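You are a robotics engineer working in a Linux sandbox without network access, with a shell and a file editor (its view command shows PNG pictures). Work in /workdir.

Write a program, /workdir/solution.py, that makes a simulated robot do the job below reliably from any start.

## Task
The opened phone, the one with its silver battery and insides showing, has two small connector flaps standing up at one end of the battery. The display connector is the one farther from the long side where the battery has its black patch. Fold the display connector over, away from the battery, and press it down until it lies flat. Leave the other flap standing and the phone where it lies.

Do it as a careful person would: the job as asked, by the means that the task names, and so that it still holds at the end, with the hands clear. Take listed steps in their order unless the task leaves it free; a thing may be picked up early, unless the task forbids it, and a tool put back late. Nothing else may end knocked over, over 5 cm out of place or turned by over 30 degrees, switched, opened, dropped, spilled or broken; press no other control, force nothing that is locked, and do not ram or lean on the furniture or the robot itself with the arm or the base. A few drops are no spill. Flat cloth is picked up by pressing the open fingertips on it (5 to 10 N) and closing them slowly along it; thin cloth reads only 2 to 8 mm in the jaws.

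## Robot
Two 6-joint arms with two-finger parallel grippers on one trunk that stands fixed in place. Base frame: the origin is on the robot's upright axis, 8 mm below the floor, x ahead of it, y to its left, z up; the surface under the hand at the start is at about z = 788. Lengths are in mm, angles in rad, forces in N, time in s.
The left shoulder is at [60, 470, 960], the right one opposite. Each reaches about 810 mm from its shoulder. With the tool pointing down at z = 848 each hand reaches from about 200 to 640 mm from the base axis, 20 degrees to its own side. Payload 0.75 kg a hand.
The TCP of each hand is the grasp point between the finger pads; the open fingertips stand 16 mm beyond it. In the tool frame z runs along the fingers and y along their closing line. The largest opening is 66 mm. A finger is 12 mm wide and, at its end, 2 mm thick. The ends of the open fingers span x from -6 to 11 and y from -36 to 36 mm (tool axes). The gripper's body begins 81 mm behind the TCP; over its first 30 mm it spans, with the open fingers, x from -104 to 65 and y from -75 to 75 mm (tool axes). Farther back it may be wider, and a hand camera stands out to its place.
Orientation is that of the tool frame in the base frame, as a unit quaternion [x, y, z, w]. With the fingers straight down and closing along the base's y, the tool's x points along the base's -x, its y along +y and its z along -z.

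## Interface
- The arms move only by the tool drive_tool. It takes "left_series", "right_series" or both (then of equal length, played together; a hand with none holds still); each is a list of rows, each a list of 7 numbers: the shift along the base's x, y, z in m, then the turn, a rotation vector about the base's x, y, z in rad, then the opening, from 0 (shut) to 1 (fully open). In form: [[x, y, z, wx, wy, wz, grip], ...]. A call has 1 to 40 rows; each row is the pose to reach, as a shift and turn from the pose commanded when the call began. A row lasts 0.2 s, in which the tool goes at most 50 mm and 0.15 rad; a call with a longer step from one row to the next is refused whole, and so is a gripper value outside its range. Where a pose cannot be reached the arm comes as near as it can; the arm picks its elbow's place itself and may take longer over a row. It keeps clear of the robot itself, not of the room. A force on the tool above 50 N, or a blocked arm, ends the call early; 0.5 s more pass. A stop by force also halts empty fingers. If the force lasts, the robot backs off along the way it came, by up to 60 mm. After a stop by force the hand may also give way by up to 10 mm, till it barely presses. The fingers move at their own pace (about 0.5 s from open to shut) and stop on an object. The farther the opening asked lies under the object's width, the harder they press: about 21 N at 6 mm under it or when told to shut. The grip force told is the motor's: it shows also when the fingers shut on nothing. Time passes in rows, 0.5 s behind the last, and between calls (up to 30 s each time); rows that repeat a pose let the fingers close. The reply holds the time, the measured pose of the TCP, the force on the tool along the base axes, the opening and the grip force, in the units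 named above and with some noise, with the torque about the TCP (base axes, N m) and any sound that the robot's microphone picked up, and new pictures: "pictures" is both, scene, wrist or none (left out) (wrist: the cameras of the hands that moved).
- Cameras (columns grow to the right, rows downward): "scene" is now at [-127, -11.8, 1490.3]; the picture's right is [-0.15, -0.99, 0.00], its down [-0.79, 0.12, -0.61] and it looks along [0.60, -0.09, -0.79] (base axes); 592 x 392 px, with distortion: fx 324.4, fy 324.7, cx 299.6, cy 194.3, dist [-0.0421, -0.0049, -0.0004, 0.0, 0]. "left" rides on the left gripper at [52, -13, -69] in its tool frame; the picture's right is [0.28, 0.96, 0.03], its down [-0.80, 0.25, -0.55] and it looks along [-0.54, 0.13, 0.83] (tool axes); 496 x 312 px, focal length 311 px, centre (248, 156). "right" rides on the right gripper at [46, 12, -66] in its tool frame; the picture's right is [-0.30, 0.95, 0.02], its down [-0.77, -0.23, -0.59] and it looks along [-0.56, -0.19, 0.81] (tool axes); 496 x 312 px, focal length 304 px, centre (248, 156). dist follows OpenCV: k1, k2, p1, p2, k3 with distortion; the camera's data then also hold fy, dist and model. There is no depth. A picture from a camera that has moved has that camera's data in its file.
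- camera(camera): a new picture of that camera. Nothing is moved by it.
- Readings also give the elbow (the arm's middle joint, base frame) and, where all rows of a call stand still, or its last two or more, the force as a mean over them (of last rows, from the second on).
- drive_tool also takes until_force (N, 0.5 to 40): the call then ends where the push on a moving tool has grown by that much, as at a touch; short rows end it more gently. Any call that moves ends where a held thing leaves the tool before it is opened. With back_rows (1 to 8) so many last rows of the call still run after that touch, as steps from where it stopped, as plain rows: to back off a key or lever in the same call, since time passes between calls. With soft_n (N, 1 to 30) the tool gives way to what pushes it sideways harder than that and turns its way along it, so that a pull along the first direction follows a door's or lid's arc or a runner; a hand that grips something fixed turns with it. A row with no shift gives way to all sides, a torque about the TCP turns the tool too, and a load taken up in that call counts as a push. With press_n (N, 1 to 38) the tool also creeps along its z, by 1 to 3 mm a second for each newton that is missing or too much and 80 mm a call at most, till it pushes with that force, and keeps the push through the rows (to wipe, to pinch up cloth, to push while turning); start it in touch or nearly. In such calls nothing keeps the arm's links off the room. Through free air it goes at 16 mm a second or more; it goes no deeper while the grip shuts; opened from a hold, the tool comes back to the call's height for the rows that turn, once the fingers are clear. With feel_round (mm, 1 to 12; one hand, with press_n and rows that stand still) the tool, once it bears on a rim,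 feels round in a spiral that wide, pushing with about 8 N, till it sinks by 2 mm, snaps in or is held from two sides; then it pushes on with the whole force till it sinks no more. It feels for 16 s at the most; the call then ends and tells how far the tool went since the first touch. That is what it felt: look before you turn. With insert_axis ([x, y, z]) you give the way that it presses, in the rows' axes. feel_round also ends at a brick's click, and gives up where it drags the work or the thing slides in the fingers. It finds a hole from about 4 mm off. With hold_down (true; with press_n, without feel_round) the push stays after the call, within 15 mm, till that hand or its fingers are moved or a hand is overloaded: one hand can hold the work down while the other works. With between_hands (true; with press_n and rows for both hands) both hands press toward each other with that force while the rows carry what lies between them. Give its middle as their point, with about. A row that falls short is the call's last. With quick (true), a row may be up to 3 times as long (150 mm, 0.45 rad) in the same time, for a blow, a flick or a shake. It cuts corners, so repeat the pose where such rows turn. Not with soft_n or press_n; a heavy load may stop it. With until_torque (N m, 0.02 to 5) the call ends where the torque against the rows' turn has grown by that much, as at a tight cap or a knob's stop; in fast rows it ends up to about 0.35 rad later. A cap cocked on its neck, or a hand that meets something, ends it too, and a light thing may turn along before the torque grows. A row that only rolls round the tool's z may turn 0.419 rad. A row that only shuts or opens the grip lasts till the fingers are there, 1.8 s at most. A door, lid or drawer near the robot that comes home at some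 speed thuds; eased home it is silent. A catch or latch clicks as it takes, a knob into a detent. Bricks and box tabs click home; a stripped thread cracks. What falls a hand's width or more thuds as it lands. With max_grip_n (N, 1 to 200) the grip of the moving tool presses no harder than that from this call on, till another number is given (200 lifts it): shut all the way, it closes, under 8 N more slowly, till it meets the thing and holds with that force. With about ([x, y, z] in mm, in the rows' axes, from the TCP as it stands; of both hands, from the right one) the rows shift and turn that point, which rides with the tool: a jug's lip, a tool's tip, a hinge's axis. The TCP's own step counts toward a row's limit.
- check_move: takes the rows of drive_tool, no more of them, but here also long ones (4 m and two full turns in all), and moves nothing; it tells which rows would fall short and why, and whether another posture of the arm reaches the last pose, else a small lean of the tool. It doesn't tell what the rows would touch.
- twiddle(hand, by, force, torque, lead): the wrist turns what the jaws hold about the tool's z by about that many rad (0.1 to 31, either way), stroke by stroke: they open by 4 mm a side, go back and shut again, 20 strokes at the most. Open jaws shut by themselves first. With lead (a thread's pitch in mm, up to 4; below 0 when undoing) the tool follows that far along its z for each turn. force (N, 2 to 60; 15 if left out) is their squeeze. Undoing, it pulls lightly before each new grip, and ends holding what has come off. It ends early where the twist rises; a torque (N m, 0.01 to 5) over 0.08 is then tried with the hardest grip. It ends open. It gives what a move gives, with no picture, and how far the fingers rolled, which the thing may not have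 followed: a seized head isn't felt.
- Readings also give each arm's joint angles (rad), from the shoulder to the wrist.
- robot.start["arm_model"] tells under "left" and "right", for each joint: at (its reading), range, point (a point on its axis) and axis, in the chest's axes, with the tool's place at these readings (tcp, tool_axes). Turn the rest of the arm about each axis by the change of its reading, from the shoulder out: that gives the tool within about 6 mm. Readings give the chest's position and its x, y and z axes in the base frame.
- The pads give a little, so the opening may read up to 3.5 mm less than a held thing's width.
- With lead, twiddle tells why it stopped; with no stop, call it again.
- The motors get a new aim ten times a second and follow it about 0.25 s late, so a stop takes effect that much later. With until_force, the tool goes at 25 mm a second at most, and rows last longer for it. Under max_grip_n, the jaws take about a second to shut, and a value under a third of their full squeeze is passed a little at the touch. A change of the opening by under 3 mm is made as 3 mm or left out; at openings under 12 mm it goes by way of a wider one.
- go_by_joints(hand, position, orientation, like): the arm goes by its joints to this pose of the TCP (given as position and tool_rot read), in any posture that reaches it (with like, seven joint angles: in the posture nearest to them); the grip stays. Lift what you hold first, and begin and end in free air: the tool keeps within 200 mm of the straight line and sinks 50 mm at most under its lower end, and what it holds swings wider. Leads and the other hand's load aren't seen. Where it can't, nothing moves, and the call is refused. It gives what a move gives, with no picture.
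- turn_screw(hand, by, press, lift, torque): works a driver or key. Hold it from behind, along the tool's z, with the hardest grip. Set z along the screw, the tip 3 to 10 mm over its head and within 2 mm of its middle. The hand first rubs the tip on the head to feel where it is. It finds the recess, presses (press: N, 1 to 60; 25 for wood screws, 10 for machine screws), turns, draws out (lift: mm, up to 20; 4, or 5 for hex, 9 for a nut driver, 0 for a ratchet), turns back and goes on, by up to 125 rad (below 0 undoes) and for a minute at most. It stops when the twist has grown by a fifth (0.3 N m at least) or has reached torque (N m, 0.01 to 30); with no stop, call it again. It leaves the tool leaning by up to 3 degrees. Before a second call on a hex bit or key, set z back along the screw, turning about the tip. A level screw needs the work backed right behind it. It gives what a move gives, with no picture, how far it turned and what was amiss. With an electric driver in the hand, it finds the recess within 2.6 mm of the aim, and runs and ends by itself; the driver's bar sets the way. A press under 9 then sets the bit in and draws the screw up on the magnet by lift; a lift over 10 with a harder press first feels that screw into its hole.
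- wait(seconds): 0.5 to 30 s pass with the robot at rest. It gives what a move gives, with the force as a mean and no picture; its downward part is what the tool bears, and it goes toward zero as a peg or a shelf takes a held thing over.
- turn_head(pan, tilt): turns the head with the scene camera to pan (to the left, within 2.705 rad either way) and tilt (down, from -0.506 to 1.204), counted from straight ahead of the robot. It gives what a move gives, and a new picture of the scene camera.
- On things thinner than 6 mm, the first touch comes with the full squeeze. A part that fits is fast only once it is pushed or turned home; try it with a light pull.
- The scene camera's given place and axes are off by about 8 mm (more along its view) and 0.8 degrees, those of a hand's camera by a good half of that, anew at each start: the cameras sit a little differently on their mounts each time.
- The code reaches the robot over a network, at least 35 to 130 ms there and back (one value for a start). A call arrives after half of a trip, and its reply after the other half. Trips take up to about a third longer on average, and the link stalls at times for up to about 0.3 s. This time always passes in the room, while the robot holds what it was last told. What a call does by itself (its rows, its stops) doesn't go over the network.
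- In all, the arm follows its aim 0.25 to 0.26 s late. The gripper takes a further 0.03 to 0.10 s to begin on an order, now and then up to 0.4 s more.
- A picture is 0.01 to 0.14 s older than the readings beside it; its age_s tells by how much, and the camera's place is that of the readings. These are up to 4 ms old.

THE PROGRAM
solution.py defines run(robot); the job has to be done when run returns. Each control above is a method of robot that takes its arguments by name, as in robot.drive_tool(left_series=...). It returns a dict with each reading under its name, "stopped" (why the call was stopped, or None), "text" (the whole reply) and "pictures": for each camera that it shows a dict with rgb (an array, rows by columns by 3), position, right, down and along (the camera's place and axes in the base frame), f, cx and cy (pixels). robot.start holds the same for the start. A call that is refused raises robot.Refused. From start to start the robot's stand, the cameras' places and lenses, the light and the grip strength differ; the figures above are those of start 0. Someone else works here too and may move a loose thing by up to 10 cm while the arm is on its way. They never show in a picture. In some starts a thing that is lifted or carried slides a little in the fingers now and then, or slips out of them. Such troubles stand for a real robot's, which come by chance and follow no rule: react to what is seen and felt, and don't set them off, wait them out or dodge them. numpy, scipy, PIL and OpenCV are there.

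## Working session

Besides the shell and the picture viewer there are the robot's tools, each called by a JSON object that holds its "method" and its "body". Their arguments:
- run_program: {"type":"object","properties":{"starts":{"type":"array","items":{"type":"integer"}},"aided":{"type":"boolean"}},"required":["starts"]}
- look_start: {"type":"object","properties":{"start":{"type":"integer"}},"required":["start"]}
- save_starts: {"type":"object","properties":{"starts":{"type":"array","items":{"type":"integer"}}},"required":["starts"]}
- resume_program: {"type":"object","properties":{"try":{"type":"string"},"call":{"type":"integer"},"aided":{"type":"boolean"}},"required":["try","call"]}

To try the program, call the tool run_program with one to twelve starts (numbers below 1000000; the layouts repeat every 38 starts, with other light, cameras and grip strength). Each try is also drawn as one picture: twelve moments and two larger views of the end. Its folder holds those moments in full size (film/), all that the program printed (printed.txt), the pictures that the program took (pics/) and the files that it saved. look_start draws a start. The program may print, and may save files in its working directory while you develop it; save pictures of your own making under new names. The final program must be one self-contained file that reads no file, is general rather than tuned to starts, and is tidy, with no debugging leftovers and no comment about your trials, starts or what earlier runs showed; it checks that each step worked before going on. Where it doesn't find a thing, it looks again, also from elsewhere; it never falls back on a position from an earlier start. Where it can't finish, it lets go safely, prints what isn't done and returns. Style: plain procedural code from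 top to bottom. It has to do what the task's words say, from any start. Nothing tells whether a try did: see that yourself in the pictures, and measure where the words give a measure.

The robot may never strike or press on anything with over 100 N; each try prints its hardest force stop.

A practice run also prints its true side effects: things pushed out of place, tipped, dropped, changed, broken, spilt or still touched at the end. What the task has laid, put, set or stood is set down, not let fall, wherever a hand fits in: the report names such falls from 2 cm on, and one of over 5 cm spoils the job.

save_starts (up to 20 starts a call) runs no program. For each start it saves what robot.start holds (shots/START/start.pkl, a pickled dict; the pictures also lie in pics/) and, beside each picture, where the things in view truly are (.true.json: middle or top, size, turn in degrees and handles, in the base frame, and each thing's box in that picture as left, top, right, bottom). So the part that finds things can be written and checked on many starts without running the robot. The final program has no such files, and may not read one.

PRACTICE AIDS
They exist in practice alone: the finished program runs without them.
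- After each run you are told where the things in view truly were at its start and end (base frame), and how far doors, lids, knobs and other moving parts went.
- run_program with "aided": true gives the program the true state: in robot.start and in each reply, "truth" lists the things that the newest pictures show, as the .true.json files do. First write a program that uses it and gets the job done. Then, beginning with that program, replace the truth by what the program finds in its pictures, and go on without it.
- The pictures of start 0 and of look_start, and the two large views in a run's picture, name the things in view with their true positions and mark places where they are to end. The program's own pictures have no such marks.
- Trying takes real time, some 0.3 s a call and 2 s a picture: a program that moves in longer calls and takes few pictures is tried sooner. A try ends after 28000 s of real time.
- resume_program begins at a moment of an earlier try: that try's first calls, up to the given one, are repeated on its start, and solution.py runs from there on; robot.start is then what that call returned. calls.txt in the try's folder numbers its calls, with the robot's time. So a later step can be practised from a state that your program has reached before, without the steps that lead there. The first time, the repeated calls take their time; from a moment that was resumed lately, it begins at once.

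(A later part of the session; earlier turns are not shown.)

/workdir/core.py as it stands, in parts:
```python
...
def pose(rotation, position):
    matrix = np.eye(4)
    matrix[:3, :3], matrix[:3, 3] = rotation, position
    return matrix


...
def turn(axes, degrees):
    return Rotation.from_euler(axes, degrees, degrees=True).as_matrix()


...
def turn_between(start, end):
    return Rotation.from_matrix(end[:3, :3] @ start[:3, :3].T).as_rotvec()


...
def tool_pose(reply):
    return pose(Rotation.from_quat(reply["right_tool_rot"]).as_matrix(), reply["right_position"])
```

```bash
cd /workdir && cat core.py; ls runs/016_start5032; cat runs/016_start5032/calls.txt | cut -c1-200
```

```text
"""Fold the opened phone's display connector over and press it flat with the shut right hand.

Phone frame (mm): the origin is at the foot of the display connector, x runs along its
hinge toward the side with the black patch, y points away from the battery, z is up.

Two dicts carry the state. "arm" has the newest reply, the commanded pose (aim), the friction taken up
(slack) and the tool's pose in the hand camera's frame (mount). "phone" has the phone frame as it lies
to the tool's read position (place) and read orientation (axes), and in that frame the tool's
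orientation (lean) and the fingers' end (tip).
"""
import cv2
import numpy as np
from scipy.ndimage import map_coordinates
from scipy.optimize import least_squares
from scipy.spatial.transform import Rotation

BLACK, DARK, SLATE, GREY = (25, 25, 25), (55, 52, 52), (75, 72, 72), (110, 105, 100)
SILVER, WHITE, TIN, BRASS = (150, 148, 148), (205, 202, 200), (180, 168, 148), (165, 130, 80)
GREEN, BLUE, RED, MAT = (50, 90, 50), (45, 80, 115), (200, 125, 95), (100, 103, 97)

# The phone's look, from back to front: middle x, y, z, size x, y, corner radius, turn, colour.
PHONE = [
    (8, -20.5, 0, 72, 161, 8, 0, DARK),              # housing
    (8, -90.8, 0.9, 66.5, 16.6, 2, 0, GREEN),        # charging board
    (8.1, -96.6, 0.7, 9.1, 7.4, 0, 0, TIN),
    (32.4, -88.8, 1.2, 8.2, 8.2, 4.1, 0, TIN),
    (8.3, 7.7, -1.8, 68.7, 13.7, 4, 0, GREY),        # main board
    (8.6, 8.6, -1.5, 58.1, 12.2, 0, 1.8, BLUE),
    (8.1, 34.4, -1.5, 69.3, 41.9, 0, 1.8, BLUE),
    (15.2, 23.1, 0.4, 41.3, 21.9, 0, 1.8, TIN),      # shields
    (18.5, 28.4, 0.4, 19.9, 8.3, 0, 1.8, RED),
    (9.3, 42.6, 0.2, 4.9, 16.6, 0, 1.8, TIN),
    (27.1, 45.2, 0.5, 15.6, 12.4, 0, 1.8, TIN),
    (27.2, 45.4, 0.5, 12.8, 9.8, 0, 1.8, GREY),
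    (-0.3, 46, 0, 4.4, 4.4, 2.2, 0, TIN),
    (-13.5, 25.6, 0.3, 12.6, 10.9, 0, 1.8, TIN),     # cameras
    (-12.6, 23.2, 0.9, 11.6, 11.3, 0, 1.8, DARK),
    (-12.7, 23.2, 0.9, 9, 9, 4.5, 0, SLATE),
    (-12.7, 23.2, 0.9, 4.8, 4.8, 2.4, 0, BLACK),
    (-12.7, 45, 1.5, 9.8, 9.8, 0, 1.8, DARK),
    (-12.6, 45.2, 1.5, 8, 8, 4, 0, SLATE),
    (-12.6, 45.2, 1.5, 4.1, 4.1, 2, 0, BLACK),
    (8, -40.5, 2, 62, 79, 2, 0, WHITE),              # battery
    (8, -40.5, 2, 59.3, 75.6, 1, 0, SILVER),
    (7.2, -66.2, 2, 13, 20.3, 0, 0, WHITE),          # bar code
    (8, -66.2, 2, 8.4, 16.7, 0, 0, GREY),
    (32.5, -40.7, 2.2, 12.7, 22.1, 3, 0, DARK),      # black patch
]
SCREWS = [(x, -5.5 - 14.2 * k, 1) for x in (-25.3, 41.4) for k in range(6)]
SCREWS += [(-23.3, 11.6, -0.2), (40.1, 12.2, -0.2)]
PHONE += [(*at, d, d, d / 2, 0, colour) for at in SCREWS for d, colour in ((2.8, BRASS), (1.2, BLACK))]
PHONE_MIDDLE = np.array([8, -20.5, 0])
DISPLAY_FLAP, OTHER_FLAP = 0, 30                     # where each flap is along the hinge line
HINGE = np.array([0, 0.8, 0])
PLATE = np.array([(-5.1, 3.3, 0.8), (-5.1, 8.8, 0.8), (5.1, 8.8, 0.8), (5.1, 3.3, 0.8)])   # flat, from the hinge

# Tool frame: three edges of an open fingertip as the hand camera sees it, and the shut fingers' end.
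FINGER_EDGES = np.array([[(11.6, 38.2, 3.7), (8.8, 33.6, 16)],
                         [(8.8, 32.9, 16.1), (-1.2, 32.8, 15.8)],
                         [(-1.2, 32.8, 15.8), (-4.3, 33.3, 3.8)]])
# Corners of two solids that cover a finger, with y counted from its pad.
FINGER_SOLIDS = [[(9, 0, 16), (9, 1, 16), (-1.5, 0, 16), (-15, 0, -38), (21, 0, -38), (21, 21, -38)],
                 [(-15, 0, -36), (20, 0, -36), (20, 60, -36), (-15, 60, -36), (-30, 0, -70), (-30, 60, -70)]]
TIP = np.array([3.8, 0, 16])
BENCH_Z = 790                                        # rough height, only to begin the search with
FRICTION = np.array([2.5, 20, 0, 8, 2.5, 4, 3]) / 1000   # rad by which each joint trails its aim
STIFFNESS = np.array([400, 300, 1, 300, 70, 70, 70]) * 1000   # N mm per rad

# Places of the fingers' end in the phone frame.
FAR_LOOK, NEAR_LOOK, CHECK_AT, PRESS_AT = (-25, -50, 130), (-15, -40, 70), (-12, 0, 38), (0, 7, 2.4)
FOLD_PATH = [  # place, mm a row, allowed miss
    ((0, -32, 34), 7, (8, 8, 8)),
    ((0, -21, 21), 4, (6, 6, 6)),
    ((0, -14, 13), 3, (4, 4, 4)),
    ((0, -10, 9), 2, (4, 3.5, 3)),
    ((0, -6.5, 6.7), 1.5, (3.5, 2.5, 2)),
    ((0, -3, 6.3), 1.5, (3.5, 2.5, 2.2)),
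    ((0, 0.5, 6.3), 1.5, (3.5, 2.5, 2.5)),
    ((0, 3.5, 6), 1.5, (3.5, 2.5, 2.5)),
    ((0, 6.5, 5), 1.5, (3.5, 1.8, 2.5)),
]
GUESSES = [(x, y, farther) for farther in (0, 0.06, -0.06) for x, y in ((0, 0), (5, 0), (-5, 0), (0, 5), (0, -5))]
PRESS_STEP, MOST_PRESS = 1.5, 20                     # N
ASIDE = (400, -260, 1020)                            # base frame: here the hand is out of the head's view
GOOD_MATCH = 0.58
ATTEMPTS = 5


# ---------------------------------------------------------------- geometry

def pose(rotation, position):
    matrix = np.eye(4)
    matrix[:3, :3], matrix[:3, 3] = rotation, position
    return matrix


def apply(matrix, points):
    return np.asarray(points, float) @ matrix[:3, :3].T + matrix[:3, 3]


def turn(axes, degrees):
    return Rotation.from_euler(axes, degrees, degrees=True).as_matrix()


def from_rotvec(vector):
    return Rotation.from_rotvec(vector).as_matrix()


def turn_between(start, end):
    return Rotation.from_matrix(end[:3, :3] @ start[:3, :3].T).as_rotvec()


def camera_pose(picture):
    axes = np.array([picture["right"], picture["down"], picture["along"]]).T
    return pose(Rotation.from_matrix(axes).as_matrix(), picture["position"])


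def project(picture, points):
    """Pixels of points that are given in the camera's frame."""
    depth = np.maximum(points[..., 2], 1)
    x, y = points[..., 0] / depth, points[..., 1] / depth
    if "dist" in picture:
        k1, k2, p1, p2, k3 = picture["dist"]
        r = np.minimum(x * x + y * y, 3)
        gain = 1 + r * (k1 + r * (k2 + r * k3))
        x, y = (x * gain + 2 * p1 * x * y + p2 * (r + 2 * x * x),
                y * gain + 2 * p2 * x * y + p1 * (r + 2 * y * y))
    return np.stack([picture["f"] * x + picture["cx"] - 0.5,
                     picture.get("fy", picture["f"]) * y + picture["cy"] - 0.5], -1)


# ---------------------------------------------------------------- seeing

def blur(image, sigma):
    return cv2.GaussianBlur(image, (0, 0), sigma)


def grow(mask, pixels):
    return cv2.dilate(mask.astype(np.uint8), np.ones((2 * pixels + 1,) * 2)) > 0


def sample(image, pixels):
    return map_coordinates(image, [pixels[..., 1], pixels[..., 0]], order=1, mode="nearest")


def fill(image, pixels, colour):
    corners = np.round(pixels * 16).clip(-3e5, 3e5).astype(np.int32)
    cv2.fillConvexPoly(image, cv2.convexHull(corners), colour, cv2.LINE_8, 4)


def outline(x, y, z, width, length, radius=0, degrees=0):
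    """Points round a level rectangle with rounded corners."""
    angles = np.radians(90 * np.arange(4)[:, None] + np.linspace(0, 90, 6))
    middles = np.array([1, -1, -1, 1]) * (width / 2 - radius) + np.array([1j, 1j, -1j, -1j]) * (length / 2 - radius)
    points = (middles[:, None] + radius * np.exp(1j * angles)).ravel() * np.exp(1j * np.radians(degrees))
    return np.c_[points.real + x, points.imag + y, np.full(len(points), z)]


def draw_phone(to_pixels, size):
    """The phone as it should look, and the pixels that it covers."""
    image = np.zeros((size[0] * 3, size[1] * 3, 4), np.uint8)
    image[..., :3] = MAT
    for *shape, colour in PHONE:
        fill(image, to_pixels(outline(*shape)) * 3 + 1, (*colour, 255))
    image = cv2.resize(image, size[::-1], interpolation=cv2.INTER_AREA)
    return image[..., :3], image[..., 3] > 127


def band(image, mask, fine, coarse):
    """The detail between two scales, from the masked pixels alone."""
    weight = mask.astype(np.float32)
    image = image * weight[..., None]
    near, far = (blur(image, s) / (blur(weight, s) + 1e-4)[..., None] for s in (fine, coarse))
    return (near - far) * weight[..., None]


def colour_pattern(rgb, mask):
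    opponents = np.array([[0.33, 0.33, 0.33], [1, 0, -1], [-0.8, 1.6, -0.8]], np.float32)
    return band(np.log(rgb.astype(np.float32) + 15) @ opponents.T, mask, 1, 7)


def edge_pattern(rgb, mask, sigma):
    detail = band(np.sqrt(rgb.astype(np.float32)), mask, sigma, 3 * sigma)
    energy = blur((detail ** 2).mean(2), 3 * sigma) / (blur(mask.astype(np.float32), 3 * sigma) + 1e-4)
    return detail / np.sqrt(energy + 0.15)[..., None]


def search_phone(picture, clear, middle, span, scales=(1,)):
    """The best match to the phone in a top view of the bench: score, pose in the base frame."""
    cell, half = 3, 33
    steps = np.arange(-span, span + 1, cell)
    x, y = np.meshgrid(steps + middle[0], steps + middle[1], indexing="ij")
    bench = np.stack([x, y, np.full(x.shape, BENCH_Z)], -1)
    camera = camera_pose(picture)
    eye = camera[:3, 3]
    pixels = project(picture, apply(np.linalg.inv(camera), bench)).astype(np.float32)
    cell_pixels = cell * picture["f"] / np.linalg.norm(eye - [middle[0], middle[1], BENCH_Z])
    top = cv2.remap(blur(picture["rgb"], 0.4 * cell_pixels), pixels, None, cv2.INTER_LINEAR)
    seen = colour_pattern(top, cv2.remap(clear.astype(np.uint8), pixels, None, cv2.INTER_NEAREST))
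    energy = (seen ** 2).sum(2)
    best = (-1, None)
    for yaw in range(0, 360, 6):
        for scale in scales:
            rotation = turn("z", yaw)
            image, mask = draw_phone(lambda p: ((p - PHONE_MIDDLE) @ rotation.T)[:, 1::-1] * scale / cell + half,
                                     (2 * half + 1,) * 2)
            mask = grow(mask, 2).astype(np.float32)
            wanted = colour_pattern(image, np.ones_like(mask)) * mask[..., None]
            local = cv2.matchTemplate(energy, mask, cv2.TM_CCORR).clip(0) + 0.002 * mask.sum()
            score = cv2.matchTemplate(seen, wanted, cv2.TM_CCORR) / np.sqrt(local * (wanted ** 2).sum())
            if score.max() > best[0]:
                row, column = np.unravel_index(score.argmax(), score.shape)
                place = eye + (bench[row + half, column + half] - eye) / scale
                best = (score.max(), pose(rotation, place - rotation @ PHONE_MIDDLE))
    return best


def fit_phone(picture, clear, view):
    """Refine the phone's pose in the camera's frame, from coarse to fine: score, pose."""
    score = 0
    for shrink, sigma, rounds, damping in ((4, 1.4, 7, 2e-3), (2, 1.3, 5, 1e-4), (1, 1, 4, 1e-5)):
        size = (clear.shape[0] // shrink, clear.shape[1] // shrink)
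        lens = {key: picture[key] / shrink for key in ("f", "cx", "cy")}
        rgb = cv2.resize(picture["rgb"], size[::-1], interpolation=cv2.INTER_AREA)
        usable = cv2.resize(clear.astype(np.float32), size[::-1], interpolation=cv2.INTER_AREA) > 0.99
        rows, columns = np.indices(size) + 0.5
        rays = np.stack([(columns - lens["cx"]) / lens["f"], (rows - lens["cy"]) / lens["f"], np.ones(size)], -1)
        for _ in range(rounds):
            image, mask = draw_phone(lambda p: project(lens, apply(view, p)), size)
            mask = (grow(mask, shrink - 1) & usable).astype(np.uint8)
            for flap in (DISPLAY_FLAP, OTHER_FLAP) if shrink == 1 else ():
                room = np.r_[outline(flap, 4, 0, 12, 12), outline(flap, 3, 9, 12, 10)]
                fill(mask, project(lens, apply(view, room)), 0)
            inner = ~grow(mask == 0, 1)
            if inner.sum() * shrink ** 2 < 3000:
                return 0, view
            wanted, seen = edge_pattern(image, mask, sigma), edge_pattern(rgb, mask, sigma)
            both, own, other = (blur(p.sum(2), 3 * sigma)[inner] for p in (wanted * seen, wanted ** 2, seen ** 2))
            weight = (both / np.sqrt(own * other + 1e-3)).clip(0.3 if shrink > 1 else 0.1, 1) ** 2
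            points = rays[inner] * (view[:3, 2] @ view[:3, 3] / np.minimum(rays[inner] @ view[:3, 2], -0.01))[:, None]
            middle = points.mean(0)
            down, right = (g[inner] * lens["f"] / points[:, 2:] for g in np.gradient(wanted, axis=(0, 1)))
            by_shift = np.stack([right, down, -(right * points[:, :1] + down * points[:, 1:2]) / points[:, 2:]], -1)
            by_turn = np.cross((points - middle)[:, None] / 50, by_shift)
            slopes = np.concatenate([by_shift, by_turn], -1).reshape(-1, 6)
            weighted = slopes.T * np.repeat(weight, 3)
            normal = weighted @ slopes
            wanted, seen = wanted[inner].ravel(), seen[inner].ravel()
            step = 1.3 * np.linalg.solve(normal + np.eye(6) * (damping * np.trace(normal) + 1e-6),
                                         weighted @ (wanted - seen))
            rotation = from_rotvec(step[3:] / 50)
            view = pose(rotation, middle - rotation @ middle + step[:3]) @ view
            score = wanted @ seen / (np.linalg.norm(wanted) * np.linalg.norm(seen) + 1e-6)
    return score, view


def fit_mount(pictures, mount):
    """Correct the tool's pose in the hand camera's frame by the open fingers' outline: share that fits, pose."""
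    picture = pictures[0]
    grey = np.mean([blur(p["rgb"].astype(np.float32).mean(2), 0.7) for p in pictures], 0)
    edges = np.r_[FINGER_EDGES, FINGER_EDGES[:, ::-1] * [1, -1, 1]]
    shares = np.linspace(0.15, 0.85, 10)[:, None]
    points = apply(mount, np.concatenate([a + (b - a) * shares for a, b in edges]))
    runs = np.repeat(np.diff(project(picture, apply(mount, edges)), axis=1)[:, 0], len(shares), 0)
    outward = runs[:, ::-1] * [-1, 1] / np.linalg.norm(runs, axis=1, keepdims=True)

    brightness = np.log(grey + 10)
    best = (-np.inf, None)
    for depth in np.arange(-21, 22, 1.5):
        shifts = np.mgrid[-13:13.1:0.5, -13:13.1:0.5, depth:depth + 0.5].reshape(3, -1).T
        pixels = project(picture, points + shifts[:, None])
        inside, outside = sample(brightness, pixels - 2.5 * outward), sample(brightness, pixels + 2.5 * outward)
        score = (outside - inside).clip(-0.5, 0.5).mean(1) - 0.5 * inside.std(1)
        if score.max() > best[0]:
            best = (score.max(), shifts[score.argmax()])

    def pixels_for(change):
        return project(picture, apply(pose(from_rotvec(change[3:]), change[:3]), points))

    change = np.r_[best[1], 0, 0, 0]
    spread = np.array([4, 4, 8, 0.006, 0.006, 0.006])
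    for reach in (3, 2):
        offsets = np.arange(-reach - 1, reach + 1.1, 0.25)
        pixels = pixels_for(change)
        lines = pixels[:, None] + outward[:, None] * offsets[:, None]
        rise = sample(grey, lines + 0.5 * outward[:, None]) - sample(grey, lines - 0.5 * outward[:, None])
        peak = offsets[(rise / (sample(grey, lines - outward[:, None]) + 10) ** 2).argmax(1)]
        weight = rise.clip(0) ** 2 * (abs(offsets - peak[:, None] - 0.5) <= 1.5)
        found = pixels + outward * (weight @ offsets / (weight.sum(1) + 1e-6))[:, None]
        trust = (rise.max(1) / 8).clip(0, 1)
        change = least_squares(lambda c: np.r_[((pixels_for(c) - found) * outward).sum(1) * trust / 0.4, c / spread],
                               change, loss="cauchy", x_scale=spread).x
    misses = abs(((pixels_for(change) - found) * outward).sum(1))
    return np.mean((misses < 0.8) & (trust > 0.3)), pose(from_rotvec(change[3:]), change[:3]) @ mount


def clear_of_fingers(picture, mount, gap, margin):
    hidden = np.zeros(picture["rgb"].shape[:2], np.uint8)
    for solid in FINGER_SOLIDS:
        for side in (1, -1):
            fill(hidden, project(picture, apply(mount, (np.array(solid) + [0, gap / 2, 0]) * [1, side, 1])), 1)
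    return ~grow(hidden, margin)


def flap_angle(picture, view):
    """The angle in degrees at which the display connector's bright plate is seen; 90 if its face doesn't show."""
    brightness = np.log(blur(picture["rgb"][..., 1].astype(np.float32), 0.7) + 10)
    best = (0.12, 90)
    for angle in range(-8, 70):
        corners = project(picture, apply(view, HINGE + PLATE @ turn("x", angle).T))
        contrasts = []
        for a, b in zip(corners, np.roll(corners, 1, 0)):
            inward = (b - a)[::-1] * [0.7, -0.7] / (np.linalg.norm(b - a) + 1e-6)
            line = np.linspace(a, b, 16)[2:-2]
            contrasts.append(np.mean(sample(brightness, line + inward) - sample(brightness, line - inward)))
        best = max(best, (np.prod(np.clip(contrasts, 0, None)) ** 0.25, angle))
    return max(0, best[1])


def other_flap_stands(picture, view):
    """True if the gold socket under the other flap shows, with much less blue in it than the battery has."""
    gold, silver = (cv2.getRectSubPix(picture["rgb"], (3, 5), tuple(pixel.tolist())).mean((0, 1)) + 1
                    for pixel in project(picture, apply(view, [(OTHER_FLAP, 6.8, -0.7), (20, -4, 2)])))
    return gold[2] / gold[0] < 0.8 * silver[2] / silver[0]


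# ---------------------------------------------------------------- moving

def forward(arm, joints):
    """The tool's pose at these joint angles, and its change with each of them."""
    model = arm["model"]
    chain, axes, points = arm["chest"], [], []
    for axis, point, zero, angle in zip(np.array(model["axis"]), np.array(model["point"]), model["at"], joints):
        axes.append(chain[:3, :3] @ axis)
        points.append(apply(chain, point))
        rotation = from_rotvec(axis * (angle - zero))
        chain = chain @ pose(rotation, point - rotation @ point)
    tool = chain @ pose(np.array(model["tool_axes"]).T, model["tcp"])
    return tool, np.r_[np.cross(axes, tool[:3, 3] - points).T, np.array(axes).T]


def joints_for(arm, goal):
    """Joint angles for a pose of the tool in the arm's usual posture; the nearest if it is out of reach."""
    joints = np.array(arm["model"]["at"])
    lever = np.array([1, 1, 1, 200, 200, 200])
    for _ in range(40):
        tool, slopes = forward(arm, joints)
        miss = np.r_[goal[:3, 3] - tool[:3, 3], turn_between(tool, goal)] * lever
        if abs(miss).max() < 0.01:
            break
        slopes = slopes * lever[:, None]
        step = slopes.T @ np.linalg.solve(slopes @ slopes.T + 25 * np.eye(6), miss)
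        joints = joints + step * min(1, 0.3 / abs(step).max())
    return joints


def tool_pose(reply):
    return pose(Rotation.from_quat(reply["right_tool_rot"]).as_matrix(), reply["right_position"])

calls.txt
film
film.png
pics
printed.txt
solution.py
1 4.3 s drive_tool
2 9.8 s drive_tool
3 13.0 s drive_tool
4 15.5 s drive_tool
5 17.9 s drive_tool
6 20.0 s drive_tool
7 22.3 s drive_tool
8 24.6 s drive_tool
9 26.5 s drive_tool
10 28.4 s drive_tool
11 30.5 s drive_tool
12 32.4 s drive_tool
13 34.3 s drive_tool
14 36.2 s drive_tool
15 38.1 s drive_tool
16 40.4 s drive_tool
17 42.8 s drive_tool
18 44.9 s drive_tool
19 48.2 s drive_tool
```

View /workdir/runs/016_start5032/film.png

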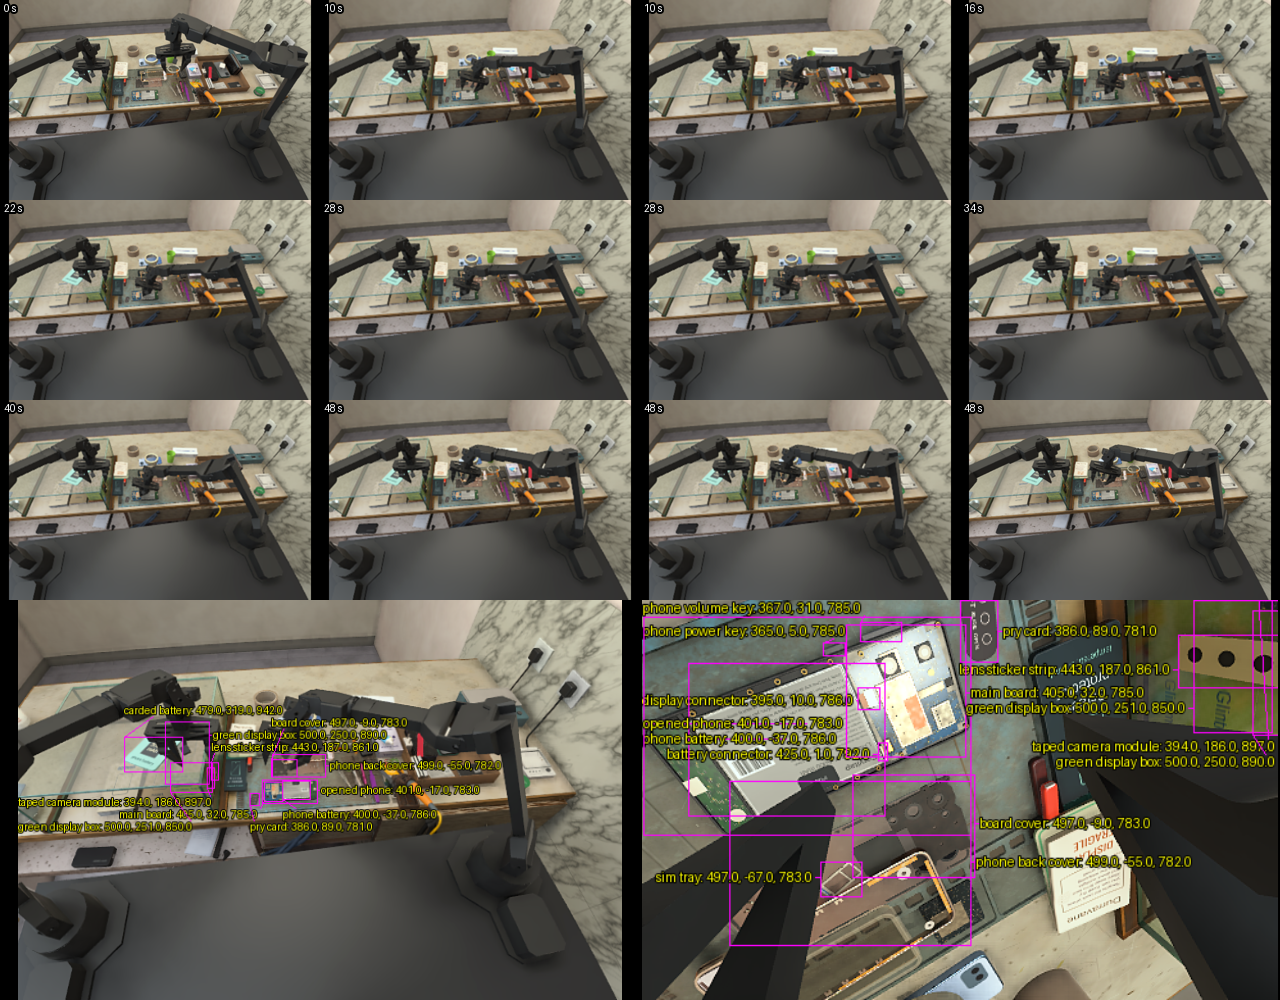

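```bash
cd /workdir && ls runs/016_start5032/film runs/017_start5032/film; python -c "
from PIL import Image
import glob
for f in sorted(glob.glob('runs/016_start5032/film/*')): print(f, Image.open(f).size)
"
```

```text
runs/016_start5032/film:
00_0s.png
01_10s.png
02_10s.png
03_16s.png
04_22s.png
05_28s.png
06_28s.png
07_34s.png
08_40s.png
09_48s.png
10_48s.png
11_48s.png

runs/017_start5032/film:
00_0s.png
01_0s.png
02_25s.png
03_25s.png
04_25s.png
05_25s.png
06_49s.png
07_49s.png
08_49s.png
09_49s.png
10_49s.png
11_49s.png
runs/016_start5032/film/00_0s.png (640, 400)
runs/016_start5032/film/01_10s.png (640, 400)
runs/016_start5032/film/02_10s.png (640, 400)
runs/016_start5032/film/03_16s.png (640, 400)
runs/016_start5032/film/04_22s.png (640, 400)
runs/016_start5032/film/05_28s.png (640, 400)
runs/016_start5032/film/06_28s.png (640, 400)
runs/016_start5032/film/07_34s.png (640, 400)
runs/016_start5032/film/08_40s.png (640, 400)
runs/016_start5032/film/09_48s.png (640, 400)
runs/016_start5032/film/10_48s.png (640, 400)
runs/016_start5032/film/11_48s.png (640, 400)
```

```bash
cd /workdir && cat > solution.py <<'E'
def run(robot):
    robot.wait(seconds=23)
    r = robot.wait(seconds=23.4)
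    print(r["time"])
E
```

```text
(no output)
```

{"method": "run_program", "body": {"starts": [5032,16,54,92,130,168], "aided": true}}

```text
start 5032: the program ran to its end; ended at 48 s after 2 calls; force stops 0; side effects: none; picture: runs/018_start5032/film.png
truly, at the start (base frame, mm): display connector middle [395.0, 7.0, 791.0], turned to 59.5 degrees (shut 0.0, open 100.0); taped camera module middle [394.0, 186.0, 897.0], turned -3.0 degrees; lens sticker strip middle [443.0, 187.0, 861.0], turned -3.0 degrees; carded battery middle [479.0, 319.0, 942.0], turned -120.0 degrees; green display box middle [500.0, 250.0, 890.0], turned -92.0 degrees; green display box middle [500.0, 251.0, 850.0], turned -92.0 degrees; green display box middle [501.0, 251.0, 810.0], turned -93.0 degrees; pry card middle [386.0, 89.0, 781.0], turned -13.0 degrees; display box middle [490.0, 258.0, 784.0], turned -93.0 degrees; screen protector pack middle [506.0, 142.0, 791.0], turned -91.0 degrees; phone volume key middle [367.0, 31.0, 785.0], slid to -0.0 (shut 0.0, open 1.0); main board middle [405.0, 32.0, 785.0], turned -93.0 degrees; wooden-handled pry stick middle [530.0, 96.0, 785.0], turned -5.0 degrees; phone power key middle [365.0, 5.0, 785.0], slid to -0.0 (shut 0.0, open 1.0); flux pen middle [544.0, 96.0, 792.0], turned -4.0 degrees; battery connector middle [425.0, 1.0, 792.0], turned to 96.0 degrees (shut 0.0, open 100.0)
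truly, at the end (base frame, mm): display connector middle [395.0, 7.0, 791.0], turned to 59.5 degrees (shut 0.0, open 100.0); taped camera module middle [394.0, 186.0, 897.0], turned -3.0 degrees; lens sticker strip middle [443.0, 187.0, 861.0], turned -3.0 degrees; carded battery middle [479.0, 319.0, 942.0], turned -120.0 degrees; green display box middle [500.0, 250.0, 890.0], turned -92.0 degrees; green display box middle [500.0, 251.0, 850.0], turned -92.0 degrees; green display box middle [501.0, 251.0, 810.0], turned -93.0 degrees; pry card middle [386.0, 89.0, 781.0], turned -13.0 degrees; display box middle [490.0, 258.0, 784.0], turned -93.0 degrees; screen protector pack middle [506.0, 142.0, 791.0], turned -91.0 degrees; phone volume key middle [367.0, 31.0, 785.0], slid to -0.0 (shut 0.0, open 1.0); main board middle [405.0, 32.0, 785.0], turned -93.0 degrees; wooden-handled pry stick middle [530.0, 96.0, 785.0], turned -5.0 degrees; phone power key middle [365.0, 5.0, 785.0], slid to -0.0 (shut 0.0, open 1.0); flux pen middle [544.0, 96.0, 792.0], turned -4.0 degrees; battery connector middle [425.0, 1.0, 792.0], turned to 96.0 degrees (shut 0.0, open 100.0)
truly, parts that move: display connector turns from 0 (shut) to 100 (open) degrees: 59.5 at the start, 59.5 to 59.5 on the way, 59.5 at the end; phone volume key slides from 0 (shut) to 1 (open) mm: -0 at the start, -0 to -0 on the way, -0 at the end; phone power key slides from 0 (shut) to 1 (open) mm: -0 at the start, -0 to -0 on the way, -0 at the end; battery connector turns from 0 (shut) to 100 (open) degrees: 96 at the start, 96 to 96 on the way, 96 at the end
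47.6

start 16: the program ran to its end; ended at 48 s after 2 calls; force stops 0; side effects: none; picture: runs/018_start16/film.png
truly, at the start (base frame, mm): display connector middle [395.0, 7.0, 791.0], turned to 59.5 degrees (shut 0.0, open 100.0); taped camera module middle [394.0, 186.0, 897.0], turned -3.0 degrees; blue sticker middle [347.0, 192.0, 867.0], turned -3.0 degrees; lens sticker strip middle [443.0, 187.0, 861.0], turned -3.0 degrees; carded battery middle [479.0, 319.0, 942.0], turned -120.0 degrees; green display box middle [500.0, 250.0, 890.0], turned -92.0 degrees; green display box middle [500.0, 251.0, 850.0], turned -92.0 degrees; green display box middle [500.0, 251.0, 810.0], turned -93.0 degrees; pry card middle [386.0, 89.0, 781.0], turned -13.0 degrees; display box middle [490.0, 258.0, 784.0], turned -93.0 degrees; screen protector pack middle [506.0, 142.0, 791.0], turned -91.0 degrees; phone volume key middle [367.0, 31.0, 785.0], slid to -0.0 (shut 0.0, open 1.0); main board middle [405.0, 32.0, 785.0], turned -93.0 degrees; wooden-handled pry stick middle [530.0, 96.0, 785.0], turned -5.0 degrees; touch panel box middle [487.0, 366.0, 788.0], turned -93.0 degrees; phone power key middle [365.0, 5.0, 785.0], slid to -0.0 (shut 0.0, open 1.0)
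truly, at the end (base frame, mm): display connector middle [395.0, 7.0, 791.0], turned to 59.5 degrees (shut 0.0, open 100.0); taped camera module middle [394.0, 186.0, 897.0], turned -3.0 degrees; blue sticker middle [347.0, 192.0, 867.0], turned -3.0 degrees; lens sticker strip middle [443.0, 187.0, 861.0], turned -3.0 degrees; carded battery middle [479.0, 319.0, 942.0], turned -120.0 degrees; green display box middle [500.0, 250.0, 890.0], turned -92.0 degrees; green display box middle [500.0, 251.0, 850.0], turned -92.0 degrees; green display box middle [500.0, 251.0, 810.0], turned -93.0 degrees; pry card middle [386.0, 89.0, 781.0], turned -13.0 degrees; display box middle [490.0, 258.0, 784.0], turned -93.0 degrees; screen protector pack middle [506.0, 142.0, 791.0], turned -91.0 degrees; phone volume key middle [367.0, 31.0, 785.0], slid to -0.0 (shut 0.0, open 1.0); main board middle [405.0, 32.0, 785.0], turned -93.0 degrees; wooden-handled pry stick middle [530.0, 96.0, 785.0], turned -5.0 degrees; touch panel box middle [487.0, 366.0, 788.0], turned -93.0 degrees; phone power key middle [365.0, 5.0, 785.0], slid to -0.0 (shut 0.0, open 1.0)
truly, parts that move: display connector turns from 0 (shut) to 100 (open) degrees: 59.5 at the start, 59.5 to 59.5 on the way, 59.5 at the end; phone volume key slides from 0 (shut) to 1 (open) mm: -0 at the start, -0 to -0 on the way, -0 at the end; phone power key slides from 0 (shut) to 1 (open) mm: -0 at the start, -0 to -0 on the way, -0 at the end
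47.6

start 54: the program ran to its end; ended at 48 s after 2 calls; force stops 0; side effects: none; picture: runs/018_start54/film.png
truly, at the start (base frame, mm): display connector middle [395.0, 7.0, 791.0], turned to 59.5 degrees (shut 0.0, open 100.0); taped camera module middle [394.0, 186.0, 897.0], turned -3.0 degrees; blue sticker middle [347.0, 192.0, 867.0], turned -3.0 degrees; lens sticker strip middle [443.0, 187.0, 861.0], turned -3.0 degrees; carded battery middle [479.0, 319.0, 942.0], turned -120.0 degrees; green display box middle [500.0, 250.0, 890.0], turned -92.0 degrees; pry card middle [386.0, 89.0, 781.0], turned -13.0 degrees; green display box middle [500.0, 251.0, 850.0], turned -92.0 degrees; soldering iron middle [313.0, -355.0, 851.0], turned -176.0 degrees; phone volume key middle [367.0, 31.0, 785.0], slid to -0.0 (shut 0.0, open 1.0); grey precision screwdriver middle [390.0, -228.0, 789.0], turned -174.0 degrees; steel tweezers middle [429.0, -183.0, 785.0], turned 14.0 degrees; main board middle [405.0, 32.0, 785.0], turned -93.0 degrees; steel tweezers leg middle [430.0, -190.0, 785.0], turned to -0.0 degrees (shut 0.0, open 5.0); phone power key middle [365.0, 5.0, 785.0], slid to -0.0 (shut 0.0, open 1.0); green display box middle [501.0, 251.0, 810.0], turned -93.0 degrees
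truly, at the end (base frame, mm): display connector middle [395.0, 7.0, 791.0], turned to 59.5 degrees (shut 0.0, open 100.0); taped camera module middle [394.0, 186.0, 897.0], turned -3.0 degrees; blue sticker middle [347.0, 192.0, 867.0], turned -3.0 degrees; lens sticker strip middle [443.0, 187.0, 861.0], turned -3.0 degrees; carded battery middle [479.0, 319.0, 942.0], turned -120.0 degrees; green display box middle [500.0, 250.0, 890.0], turned -92.0 degrees; pry card middle [386.0, 89.0, 781.0], turned -13.0 degrees; green display box middle [500.0, 251.0, 850.0], turned -92.0 degrees; soldering iron middle [313.0, -355.0, 851.0], turned -176.0 degrees; phone volume key middle [367.0, 31.0, 785.0], slid to -0.0 (shut 0.0, open 1.0); grey precision screwdriver middle [390.0, -228.0, 789.0], turned -174.0 degrees; steel tweezers middle [429.0, -183.0, 785.0], turned 14.0 degrees; main board middle [405.0, 32.0, 785.0], turned -93.0 degrees; steel tweezers leg middle [430.0, -190.0, 785.0], turned to -0.0 degrees (shut 0.0, open 5.0); phone power key middle [365.0, 5.0, 785.0], slid to -0.0 (shut 0.0, open 1.0); green display box middle [501.0, 251.0, 810.0], turned -93.0 degrees
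truly, parts that move: display connector turns from 0 (shut) to 100 (open) degrees: 59.5 at the start, 59.5 to 59.5 on the way, 59.5 at the end; phone volume key slides from 0 (shut) to 1 (open) mm: -0 at the start, -0 to -0 on the way, -0 at the end; steel tweezers leg turns from 0 (shut) to 5 (open) degrees: -0 at the start, -0 to -0 on the way, -0 at the end; phone power key slides from 0 (shut) to 1 (open) mm: -0 at the start, -0 to -0 on the way, -0 at the end
47.6

start 92: the program ran to its end; ended at 48 s after 2 calls; force stops 0; side effects: none; picture: runs/018_start92/film.png
truly, at the start (base frame, mm): display connector middle [395.0, 7.0, 791.0], turned to 59.5 degrees (shut 0.0, open 100.0); taped camera module middle [394.0, 186.0, 897.0], turned -3.0 degrees; blue sticker middle [347.0, 192.0, 867.0], turned -3.0 degrees; lens sticker strip middle [443.0, 187.0, 861.0], turned -3.0 degrees; pry card middle [386.0, 89.0, 781.0], turned -13.0 degrees; green display box middle [500.0, 250.0, 890.0], turned -92.0 degrees; phone volume key middle [367.0, 31.0, 785.0], slid to -0.0 (shut 0.0, open 1.0); carded battery middle [479.0, 319.0, 942.0], turned -120.0 degrees; main board middle [405.0, 32.0, 785.0], turned -93.0 degrees; phone battery middle [399.0, -37.0, 786.0], turned -95.0 degrees; phone power key middle [365.0, 5.0, 785.0], slid to -0.0 (shut 0.0, open 1.0); green display box middle [500.0, 251.0, 850.0], turned -92.0 degrees; steel tweezers middle [429.0, -183.0, 785.0], turned 14.0 degrees; opened phone middle [401.0, -17.0, 783.0], turned -95.0 degrees; steel tweezers leg middle [430.0, -190.0, 785.0], turned to -0.0 degrees (shut 0.0, open 5.0); grey precision screwdriver middle [390.0, -228.0, 789.0], turned -174.0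 degrees
truly, at the end (base frame, mm): display connector middle [395.0, 7.0, 791.0], turned to 59.5 degrees (shut 0.0, open 100.0); taped camera module middle [394.0, 186.0, 897.0], turned -3.0 degrees; blue sticker middle [347.0, 192.0, 867.0], turned -3.0 degrees; lens sticker strip middle [443.0, 187.0, 861.0], turned -3.0 degrees; pry card middle [386.0, 89.0, 781.0], turned -13.0 degrees; green display box middle [500.0, 250.0, 890.0], turned -92.0 degrees; phone volume key middle [367.0, 31.0, 785.0], slid to -0.0 (shut 0.0, open 1.0); carded battery middle [479.0, 319.0, 942.0], turned -120.0 degrees; main board middle [405.0, 32.0, 785.0], turned -93.0 degrees; phone battery middle [399.0, -37.0, 786.0], turned -95.0 degrees; phone power key middle [365.0, 5.0, 785.0], slid to -0.0 (shut 0.0, open 1.0); green display box middle [500.0, 251.0, 850.0], turned -92.0 degrees; steel tweezers middle [429.0, -183.0, 785.0], turned 14.0 degrees; opened phone middle [401.0, -17.0, 783.0], turned -95.0 degrees; steel tweezers leg middle [430.0, -190.0, 785.0], turned to -0.0 degrees (shut 0.0, open 5.0); grey precision screwdriver middle [390.0, -228.0, 789.0], turned -174.0 degrees
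truly, parts that move: display connector turns from 0 (shut) to 100 (open) degrees: 59.5 at the start, 59.5 to 59.5 on the way, 59.5 at the end; phone volume key slides from 0 (shut) to 1 (open) mm: -0 at the start, -0 to -0 on the way, -0 at the end; phone power key slides from 0 (shut) to 1 (open) mm: -0 at the start, -0 to -0 on the way, -0 at the end; steel tweezers leg turns from 0 (shut) to 5 (open) degrees: -0 at the start, -0 to -0 on the way, -0 at the end
47.6

start 130: the program ran to its end; ended at 48 s after 2 calls; force stops 0; side effects: none; picture: runs/018_start130/film.png
truly, at the start (base frame, mm): display connector middle [395.0, 7.0, 791.0], turned to 59.5 degrees (shut 0.0, open 100.0); taped camera module middle [394.0, 186.0, 897.0], turned -3.0 degrees; carded battery middle [479.0, 319.0, 942.0], turned -120.0 degrees; lens sticker strip middle [443.0, 187.0, 861.0], turned -3.0 degrees; green display box middle [500.0, 250.0, 890.0], turned -92.0 degrees; green display box middle [500.0, 251.0, 850.0], turned -92.0 degrees; phone battery middle [399.0, -37.0, 786.0], turned -95.0 degrees; opened phone middle [401.0, -17.0, 783.0], turned -95.0 degrees; steel tweezers middle [429.0, -183.0, 785.0], turned 14.0 degrees; phone power key middle [365.0, 5.0, 785.0], slid to -0.0 (shut 0.0, open 1.0); steel tweezers leg middle [430.0, -190.0, 785.0], turned to -0.0 degrees (shut 0.0, open 5.0); green display box middle [501.0, 251.0, 810.0], turned -93.0 degrees; battery connector middle [425.0, 1.0, 792.0], turned to 96.0 degrees (shut 0.0, open 100.0); grey precision screwdriver middle [390.0, -228.0, 789.0], turned -174.0 degrees; phone volume key middle [367.0, 31.0, 785.0], slid to -0.0 (shut 0.0, open 1.0); grey screwdriver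 swivel cap middle [444.0, -222.0, 790.0], turned to 0.0 degrees (shut 0.0, open 360.0)
truly, at the end (base frame, mm): display connector middle [395.0, 7.0, 791.0], turned to 59.5 degrees (shut 0.0, open 100.0); taped camera module middle [394.0, 186.0, 897.0], turned -3.0 degrees; carded battery middle [479.0, 319.0, 942.0], turned -120.0 degrees; lens sticker strip middle [443.0, 187.0, 861.0], turned -3.0 degrees; green display box middle [500.0, 250.0, 890.0], turned -92.0 degrees; green display box middle [500.0, 251.0, 850.0], turned -92.0 degrees; phone battery middle [399.0, -37.0, 786.0], turned -95.0 degrees; opened phone middle [401.0, -17.0, 783.0], turned -95.0 degrees; steel tweezers middle [429.0, -183.0, 785.0], turned 14.0 degrees; phone power key middle [365.0, 5.0, 785.0], slid to -0.0 (shut 0.0, open 1.0); steel tweezers leg middle [430.0, -190.0, 785.0], turned to -0.0 degrees (shut 0.0, open 5.0); green display box middle [501.0, 251.0, 810.0], turned -93.0 degrees; grey precision screwdriver middle [390.0, -228.0, 789.0], turned -174.0 degrees; battery connector middle [425.0, 1.0, 792.0], turned to 96.0 degrees (shut 0.0, open 100.0); phone volume key middle [367.0, 31.0, 785.0], slid to -0.0 (shut 0.0, open 1.0); grey screwdriver swivel cap middle [444.0, -222.0, 790.0], turned to 0.0 degrees (shut 0.0, open 360.0)
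truly, parts that move: display connector turns from 0 (shut) to 100 (open) degrees: 59.5 at the start, 59.5 to 59.5 on the way, 59.5 at the end; phone power key slides from 0 (shut) to 1 (open) mm: -0 at the start, -0 to -0 on the way, -0 at the end; steel tweezers leg turns from 0 (shut) to 5 (open) degrees: -0 at the start, -0 to -0 on the way, -0 at the end; battery connector turns from 0 (shut) to 100 (open) degrees: 96 at the start, 96 to 96 on the way, 96 at the end; phone volume key slides from 0 (shut) to 1 (open) mm: -0 at the start, -0 to -0 on the way, -0 at the end; grey screwdriver swivel cap turns from 0 (shut) to 360 (open) degrees: 0 at the start, 0 to 0 on the way, 0 at the end
47.5

start 168: the program ran to its end; ended at 48 s after 2 calls; force stops 0; side effects: none; picture: runs/018_start168/film.png
truly, at the start (base frame, mm): display connector middle [395.0, 7.0, 791.0], turned to 59.5 degrees (shut 0.0, open 100.0); taped camera module middle [394.0, 186.0, 897.0], turned -3.0 degrees; blue sticker middle [347.0, 192.0, 867.0], turned -3.0 degrees; lens sticker strip middle [443.0, 187.0, 861.0], turned -3.0 degrees; carded battery middle [479.0, 319.0, 942.0], turned -120.0 degrees; green display box middle [500.0, 250.0, 890.0], turned -92.0 degrees; green display box middle [500.0, 251.0, 850.0], turned -92.0 degrees; green display box middle [501.0, 251.0, 810.0], turned -93.0 degrees; pry card middle [386.0, 89.0, 781.0], turned -13.0 degrees; display box middle [490.0, 258.0, 784.0], turned -93.0 degrees; screen protector pack middle [506.0, 142.0, 791.0], turned -91.0 degrees; soldering iron middle [313.0, -355.0, 851.0], turned -176.0 degrees; grey precision screwdriver middle [390.0, -228.0, 789.0], turned -174.0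 degrees; steel tweezers middle [429.0, -183.0, 785.0], turned 14.0 degrees; steel tweezers leg middle [430.0, -190.0, 785.0], turned to -0.0 degrees (shut 0.0, open 5.0); phone volume key middle [367.0, 31.0, 785.0], slid to -0.0 (shut 0.0, open 1.0)
truly, at the end (base frame, mm): display connector middle [395.0, 7.0, 791.0], turned to 59.5 degrees (shut 0.0, open 100.0); taped camera module middle [394.0, 186.0, 897.0], turned -3.0 degrees; blue sticker middle [347.0, 192.0, 867.0], turned -3.0 degrees; lens sticker strip middle [443.0, 187.0, 861.0], turned -3.0 degrees; carded battery middle [479.0, 319.0, 942.0], turned -120.0 degrees; green display box middle [500.0, 250.0, 890.0], turned -92.0 degrees; green display box middle [500.0, 251.0, 850.0], turned -92.0 degrees; green display box middle [501.0, 251.0, 810.0], turned -93.0 degrees; pry card middle [386.0, 89.0, 781.0], turned -13.0 degrees; display box middle [490.0, 258.0, 784.0], turned -93.0 degrees; screen protector pack middle [506.0, 142.0, 791.0], turned -91.0 degrees; soldering iron middle [313.0, -355.0, 851.0], turned -176.0 degrees; grey precision screwdriver middle [390.0, -228.0, 789.0], turned -174.0 degrees; steel tweezers middle [429.0, -183.0, 785.0], turned 14.0 degrees; steel tweezers leg middle [430.0, -190.0, 785.0], turned to -0.0 degrees (shut 0.0, open 5.0); phone volume key middle [367.0, 31.0, 785.0], slid to -0.0 (shut 0.0, open 1.0)
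truly, parts that move: display connector turns from 0 (shut) to 100 (open) degrees: 59.5 at the start, 59.5 to 59.5 on the way, 59.5 at the end; steel tweezers leg turns from 0 (shut) to 5 (open) degrees: -0 at the start, -0 to -0 on the way, -0 at the end; phone volume key slides from 0 (shut) to 1 (open) mm: -0 at the start, -0 to -0 on the way, -0 at the end
47.6
```

```bash
cd /workdir && cat > solution.py <<'E'
def run(robot):
    s = robot.start
    print(s["right_joint angles"], s["right_elbow"], s["right_position"], s["left_position"], s["left_elbow"])
    r = robot.turn_head(pan=-0.75, tilt=1.0)
    for t in r["truth"]:
        if "cord" in str(t) or "iron" in str(t): print(t)
E
```

```text
(no output)
```

{"method": "resume_program", "body": {"try": "016_start5032", "call": 19, "aided": true}}

```text
start 5032: the program ran to its end; ended at 50 s after 1 calls; force stops 0; side effects: iron cord is still touched; picture: runs/019_start5032/film.png
truly, at the start (base frame, mm): display connector middle [395.0, 7.0, 791.0], turned to 59.5 degrees (shut 0.0, open 100.0); taped camera module middle [394.0, 186.0, 897.0], turned -3.0 degrees; lens sticker strip middle [443.0, 187.0, 861.0], turned -3.0 degrees; carded battery middle [479.0, 319.0, 942.0], turned -120.0 degrees; green display box middle [500.0, 250.0, 890.0], turned -92.0 degrees; green display box middle [500.0, 251.0, 850.0], turned -92.0 degrees; green display box middle [501.0, 251.0, 810.0], turned -93.0 degrees; pry card middle [386.0, 89.0, 781.0], turned -13.0 degrees; display box middle [490.0, 258.0, 784.0], turned -93.0 degrees; screen protector pack middle [506.0, 142.0, 791.0], turned -91.0 degrees; phone volume key middle [367.0, 31.0, 785.0], slid to -0.0 (shut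 0.0, open 1.0); main board middle [405.0, 32.0, 785.0], turned -93.0 degrees; wooden-handled pry stick middle [530.0, 96.0, 785.0], turned -5.0 degrees; phone power key middle [365.0, 5.0, 785.0], slid to -0.0 (shut 0.0, open 1.0); flux pen middle [544.0, 96.0, 792.0], turned -4.0 degrees; battery connector middle [425.0, 1.0, 792.0], turned to 96.0 degrees (shut 0.0, open 100.0)
truly, at the end (base frame, mm): display connector middle [395.0, 10.0, 786.0], turned to -0.0 degrees (shut 0.0, open 100.0); taped camera module middle [394.0, 186.0, 897.0], turned -3.0 degrees; blue sticker middle [347.0, 192.0, 867.0], turned -3.0 degrees; battery connector middle [425.0, 1.0, 792.0], turned to 96.0 degrees (shut 0.0, open 100.0); lens sticker strip middle [443.0, 187.0, 861.0], turned -3.0 degrees; phone power key middle [365.0, 5.0, 785.0], slid to -0.0 (shut 0.0, open 1.0); phone volume key middle [367.0, 31.0, 785.0], slid to -0.0 (shut 0.0, open 1.0); phone battery middle [400.0, -37.0, 786.0], turned -95.0 degrees; opened phone middle [401.0, -17.0, 783.0], turned -95.0 degrees; main board middle [405.0, 32.0, 785.0], turned -93.0 degrees; carded battery middle [479.0, 319.0, 942.0], turned -120.0 degrees; green display box middle [500.0, 250.0, 890.0], turned -92.0 degrees; pry card middle [386.0, 89.0, 781.0], turned -13.0 degrees; board cover middle [497.0, -9.0, 783.0], turned -94.0 degrees; phone back cover middle [499.0, -55.0, 782.0], turned -94.0 degrees; green display box middle [500.0, 251.0, 850.0], turned -92.0 degrees
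truly, parts that move: display connector turns from 0 (shut) to 100 (open) degrees: 59.5 at the start, -0 to 59.5 on the way, -0 at the end; phone volume key slides from 0 (shut) to 1 (open) mm: -0 at the start, -0 to -0 on the way, -0 at the end; phone power key slides from 0 (shut) to 1 (open) mm: -0 at the start, -0 to -0 on the way, -0 at the end; battery connector turns from 0 (shut) to 100 (open) degrees: 96 at the start, 96 to 96 on the way, 96 at the end
[0.895, 0.572, 0.0, 1.218, 0.251, 1.012, 0.88] [192.9, -304.0, 1180.0] [384.9, 3.4, 930.6] [370.8, 193.9, 985.8] [152.1, 388.0, 1240.2]
```

```bash
cd /workdir && ls runs/019_start5032/pics; python -c "
from PIL import Image
import glob
f=sorted(glob.glob('runs/019_start5032/pics/*scene.png'))[-1]
im=Image.open(f); im.resize((im.width*2,im.height*2),Image.LANCZOS).save('v/cord2.png')
"
```

```text
026_right.json
026_right.png
028_scene.json
028_scene.png
```

View /workdir/v/cord2.png

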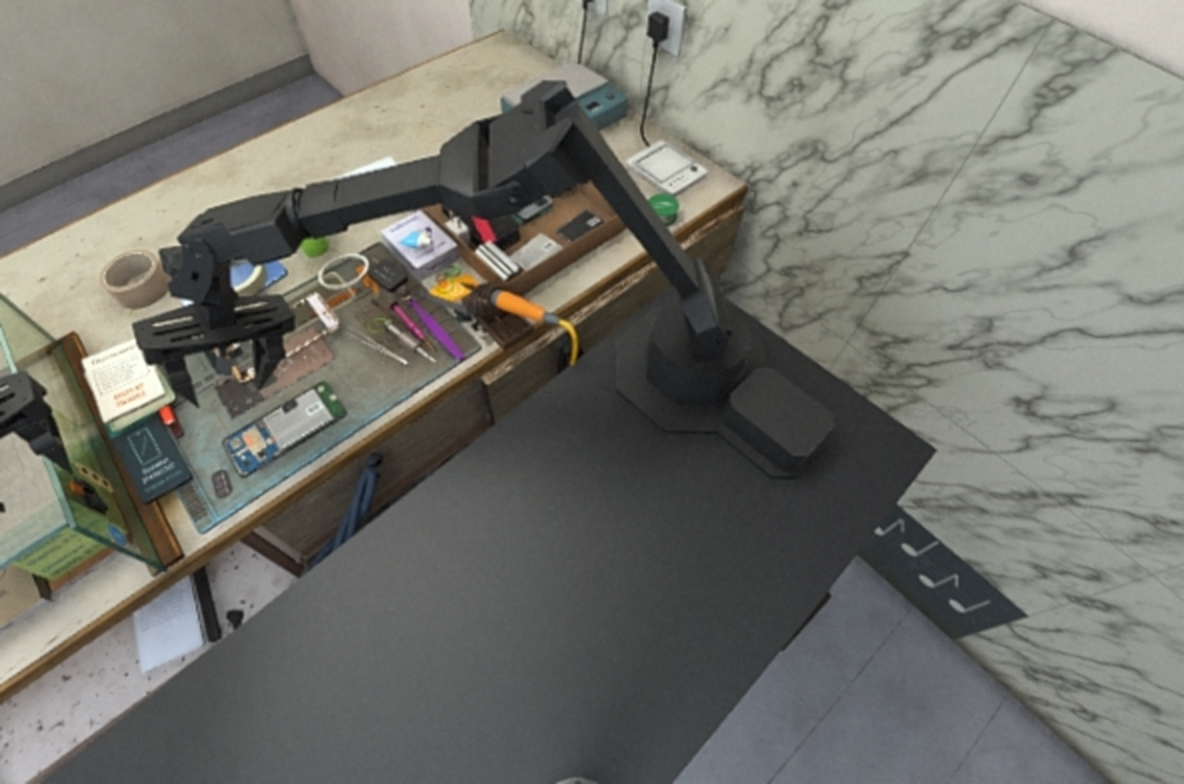

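```bash
cd /workdir && python - <<'E'
import json,glob
print(sorted(glob.glob('runs/018_start5032/pics/*')))
print(open(sorted(glob.glob('runs/018_start5032/pics/*right.json'))[0]).read())
E
cat core.py main2.py > solution.py; cat >> solution.py <<'E'


def run(robot):
    s = robot.start
    here = tool_pose(s)
    goal = pose(turn("y", 180), (400, -200, 1040))
    w = turn_between(here, goal); d = (goal[:3,3]-here[:3,3])/1000
    rows = [[*(d*k/15), *(w*k/15), 1] for k in range(1,16)]
    r = robot.drive_tool(right_series=np.array(rows).tolist())
    r = robot.wait(seconds=3)
    print(r["right_joint angles"], r["chest position"])
E
```

```text
['runs/018_start5032/pics/000_left.json', 'runs/018_start5032/pics/000_left.png', 'runs/018_start5032/pics/000_right.json', 'runs/018_start5032/pics/000_right.png', 'runs/018_start5032/pics/000_scene.json', 'runs/018_start5032/pics/000_scene.png']
{"position": [275.5, -130.0, 1123.5], "right": [0.2727, 0.9621, 0.0013], "down": [0.7942, -0.2259, 0.564], "along": [0.543, -0.1528, -0.8257], "f": 288.9, "cx": 248.0, "cy": 156.0, "age_s": 0.043}
```

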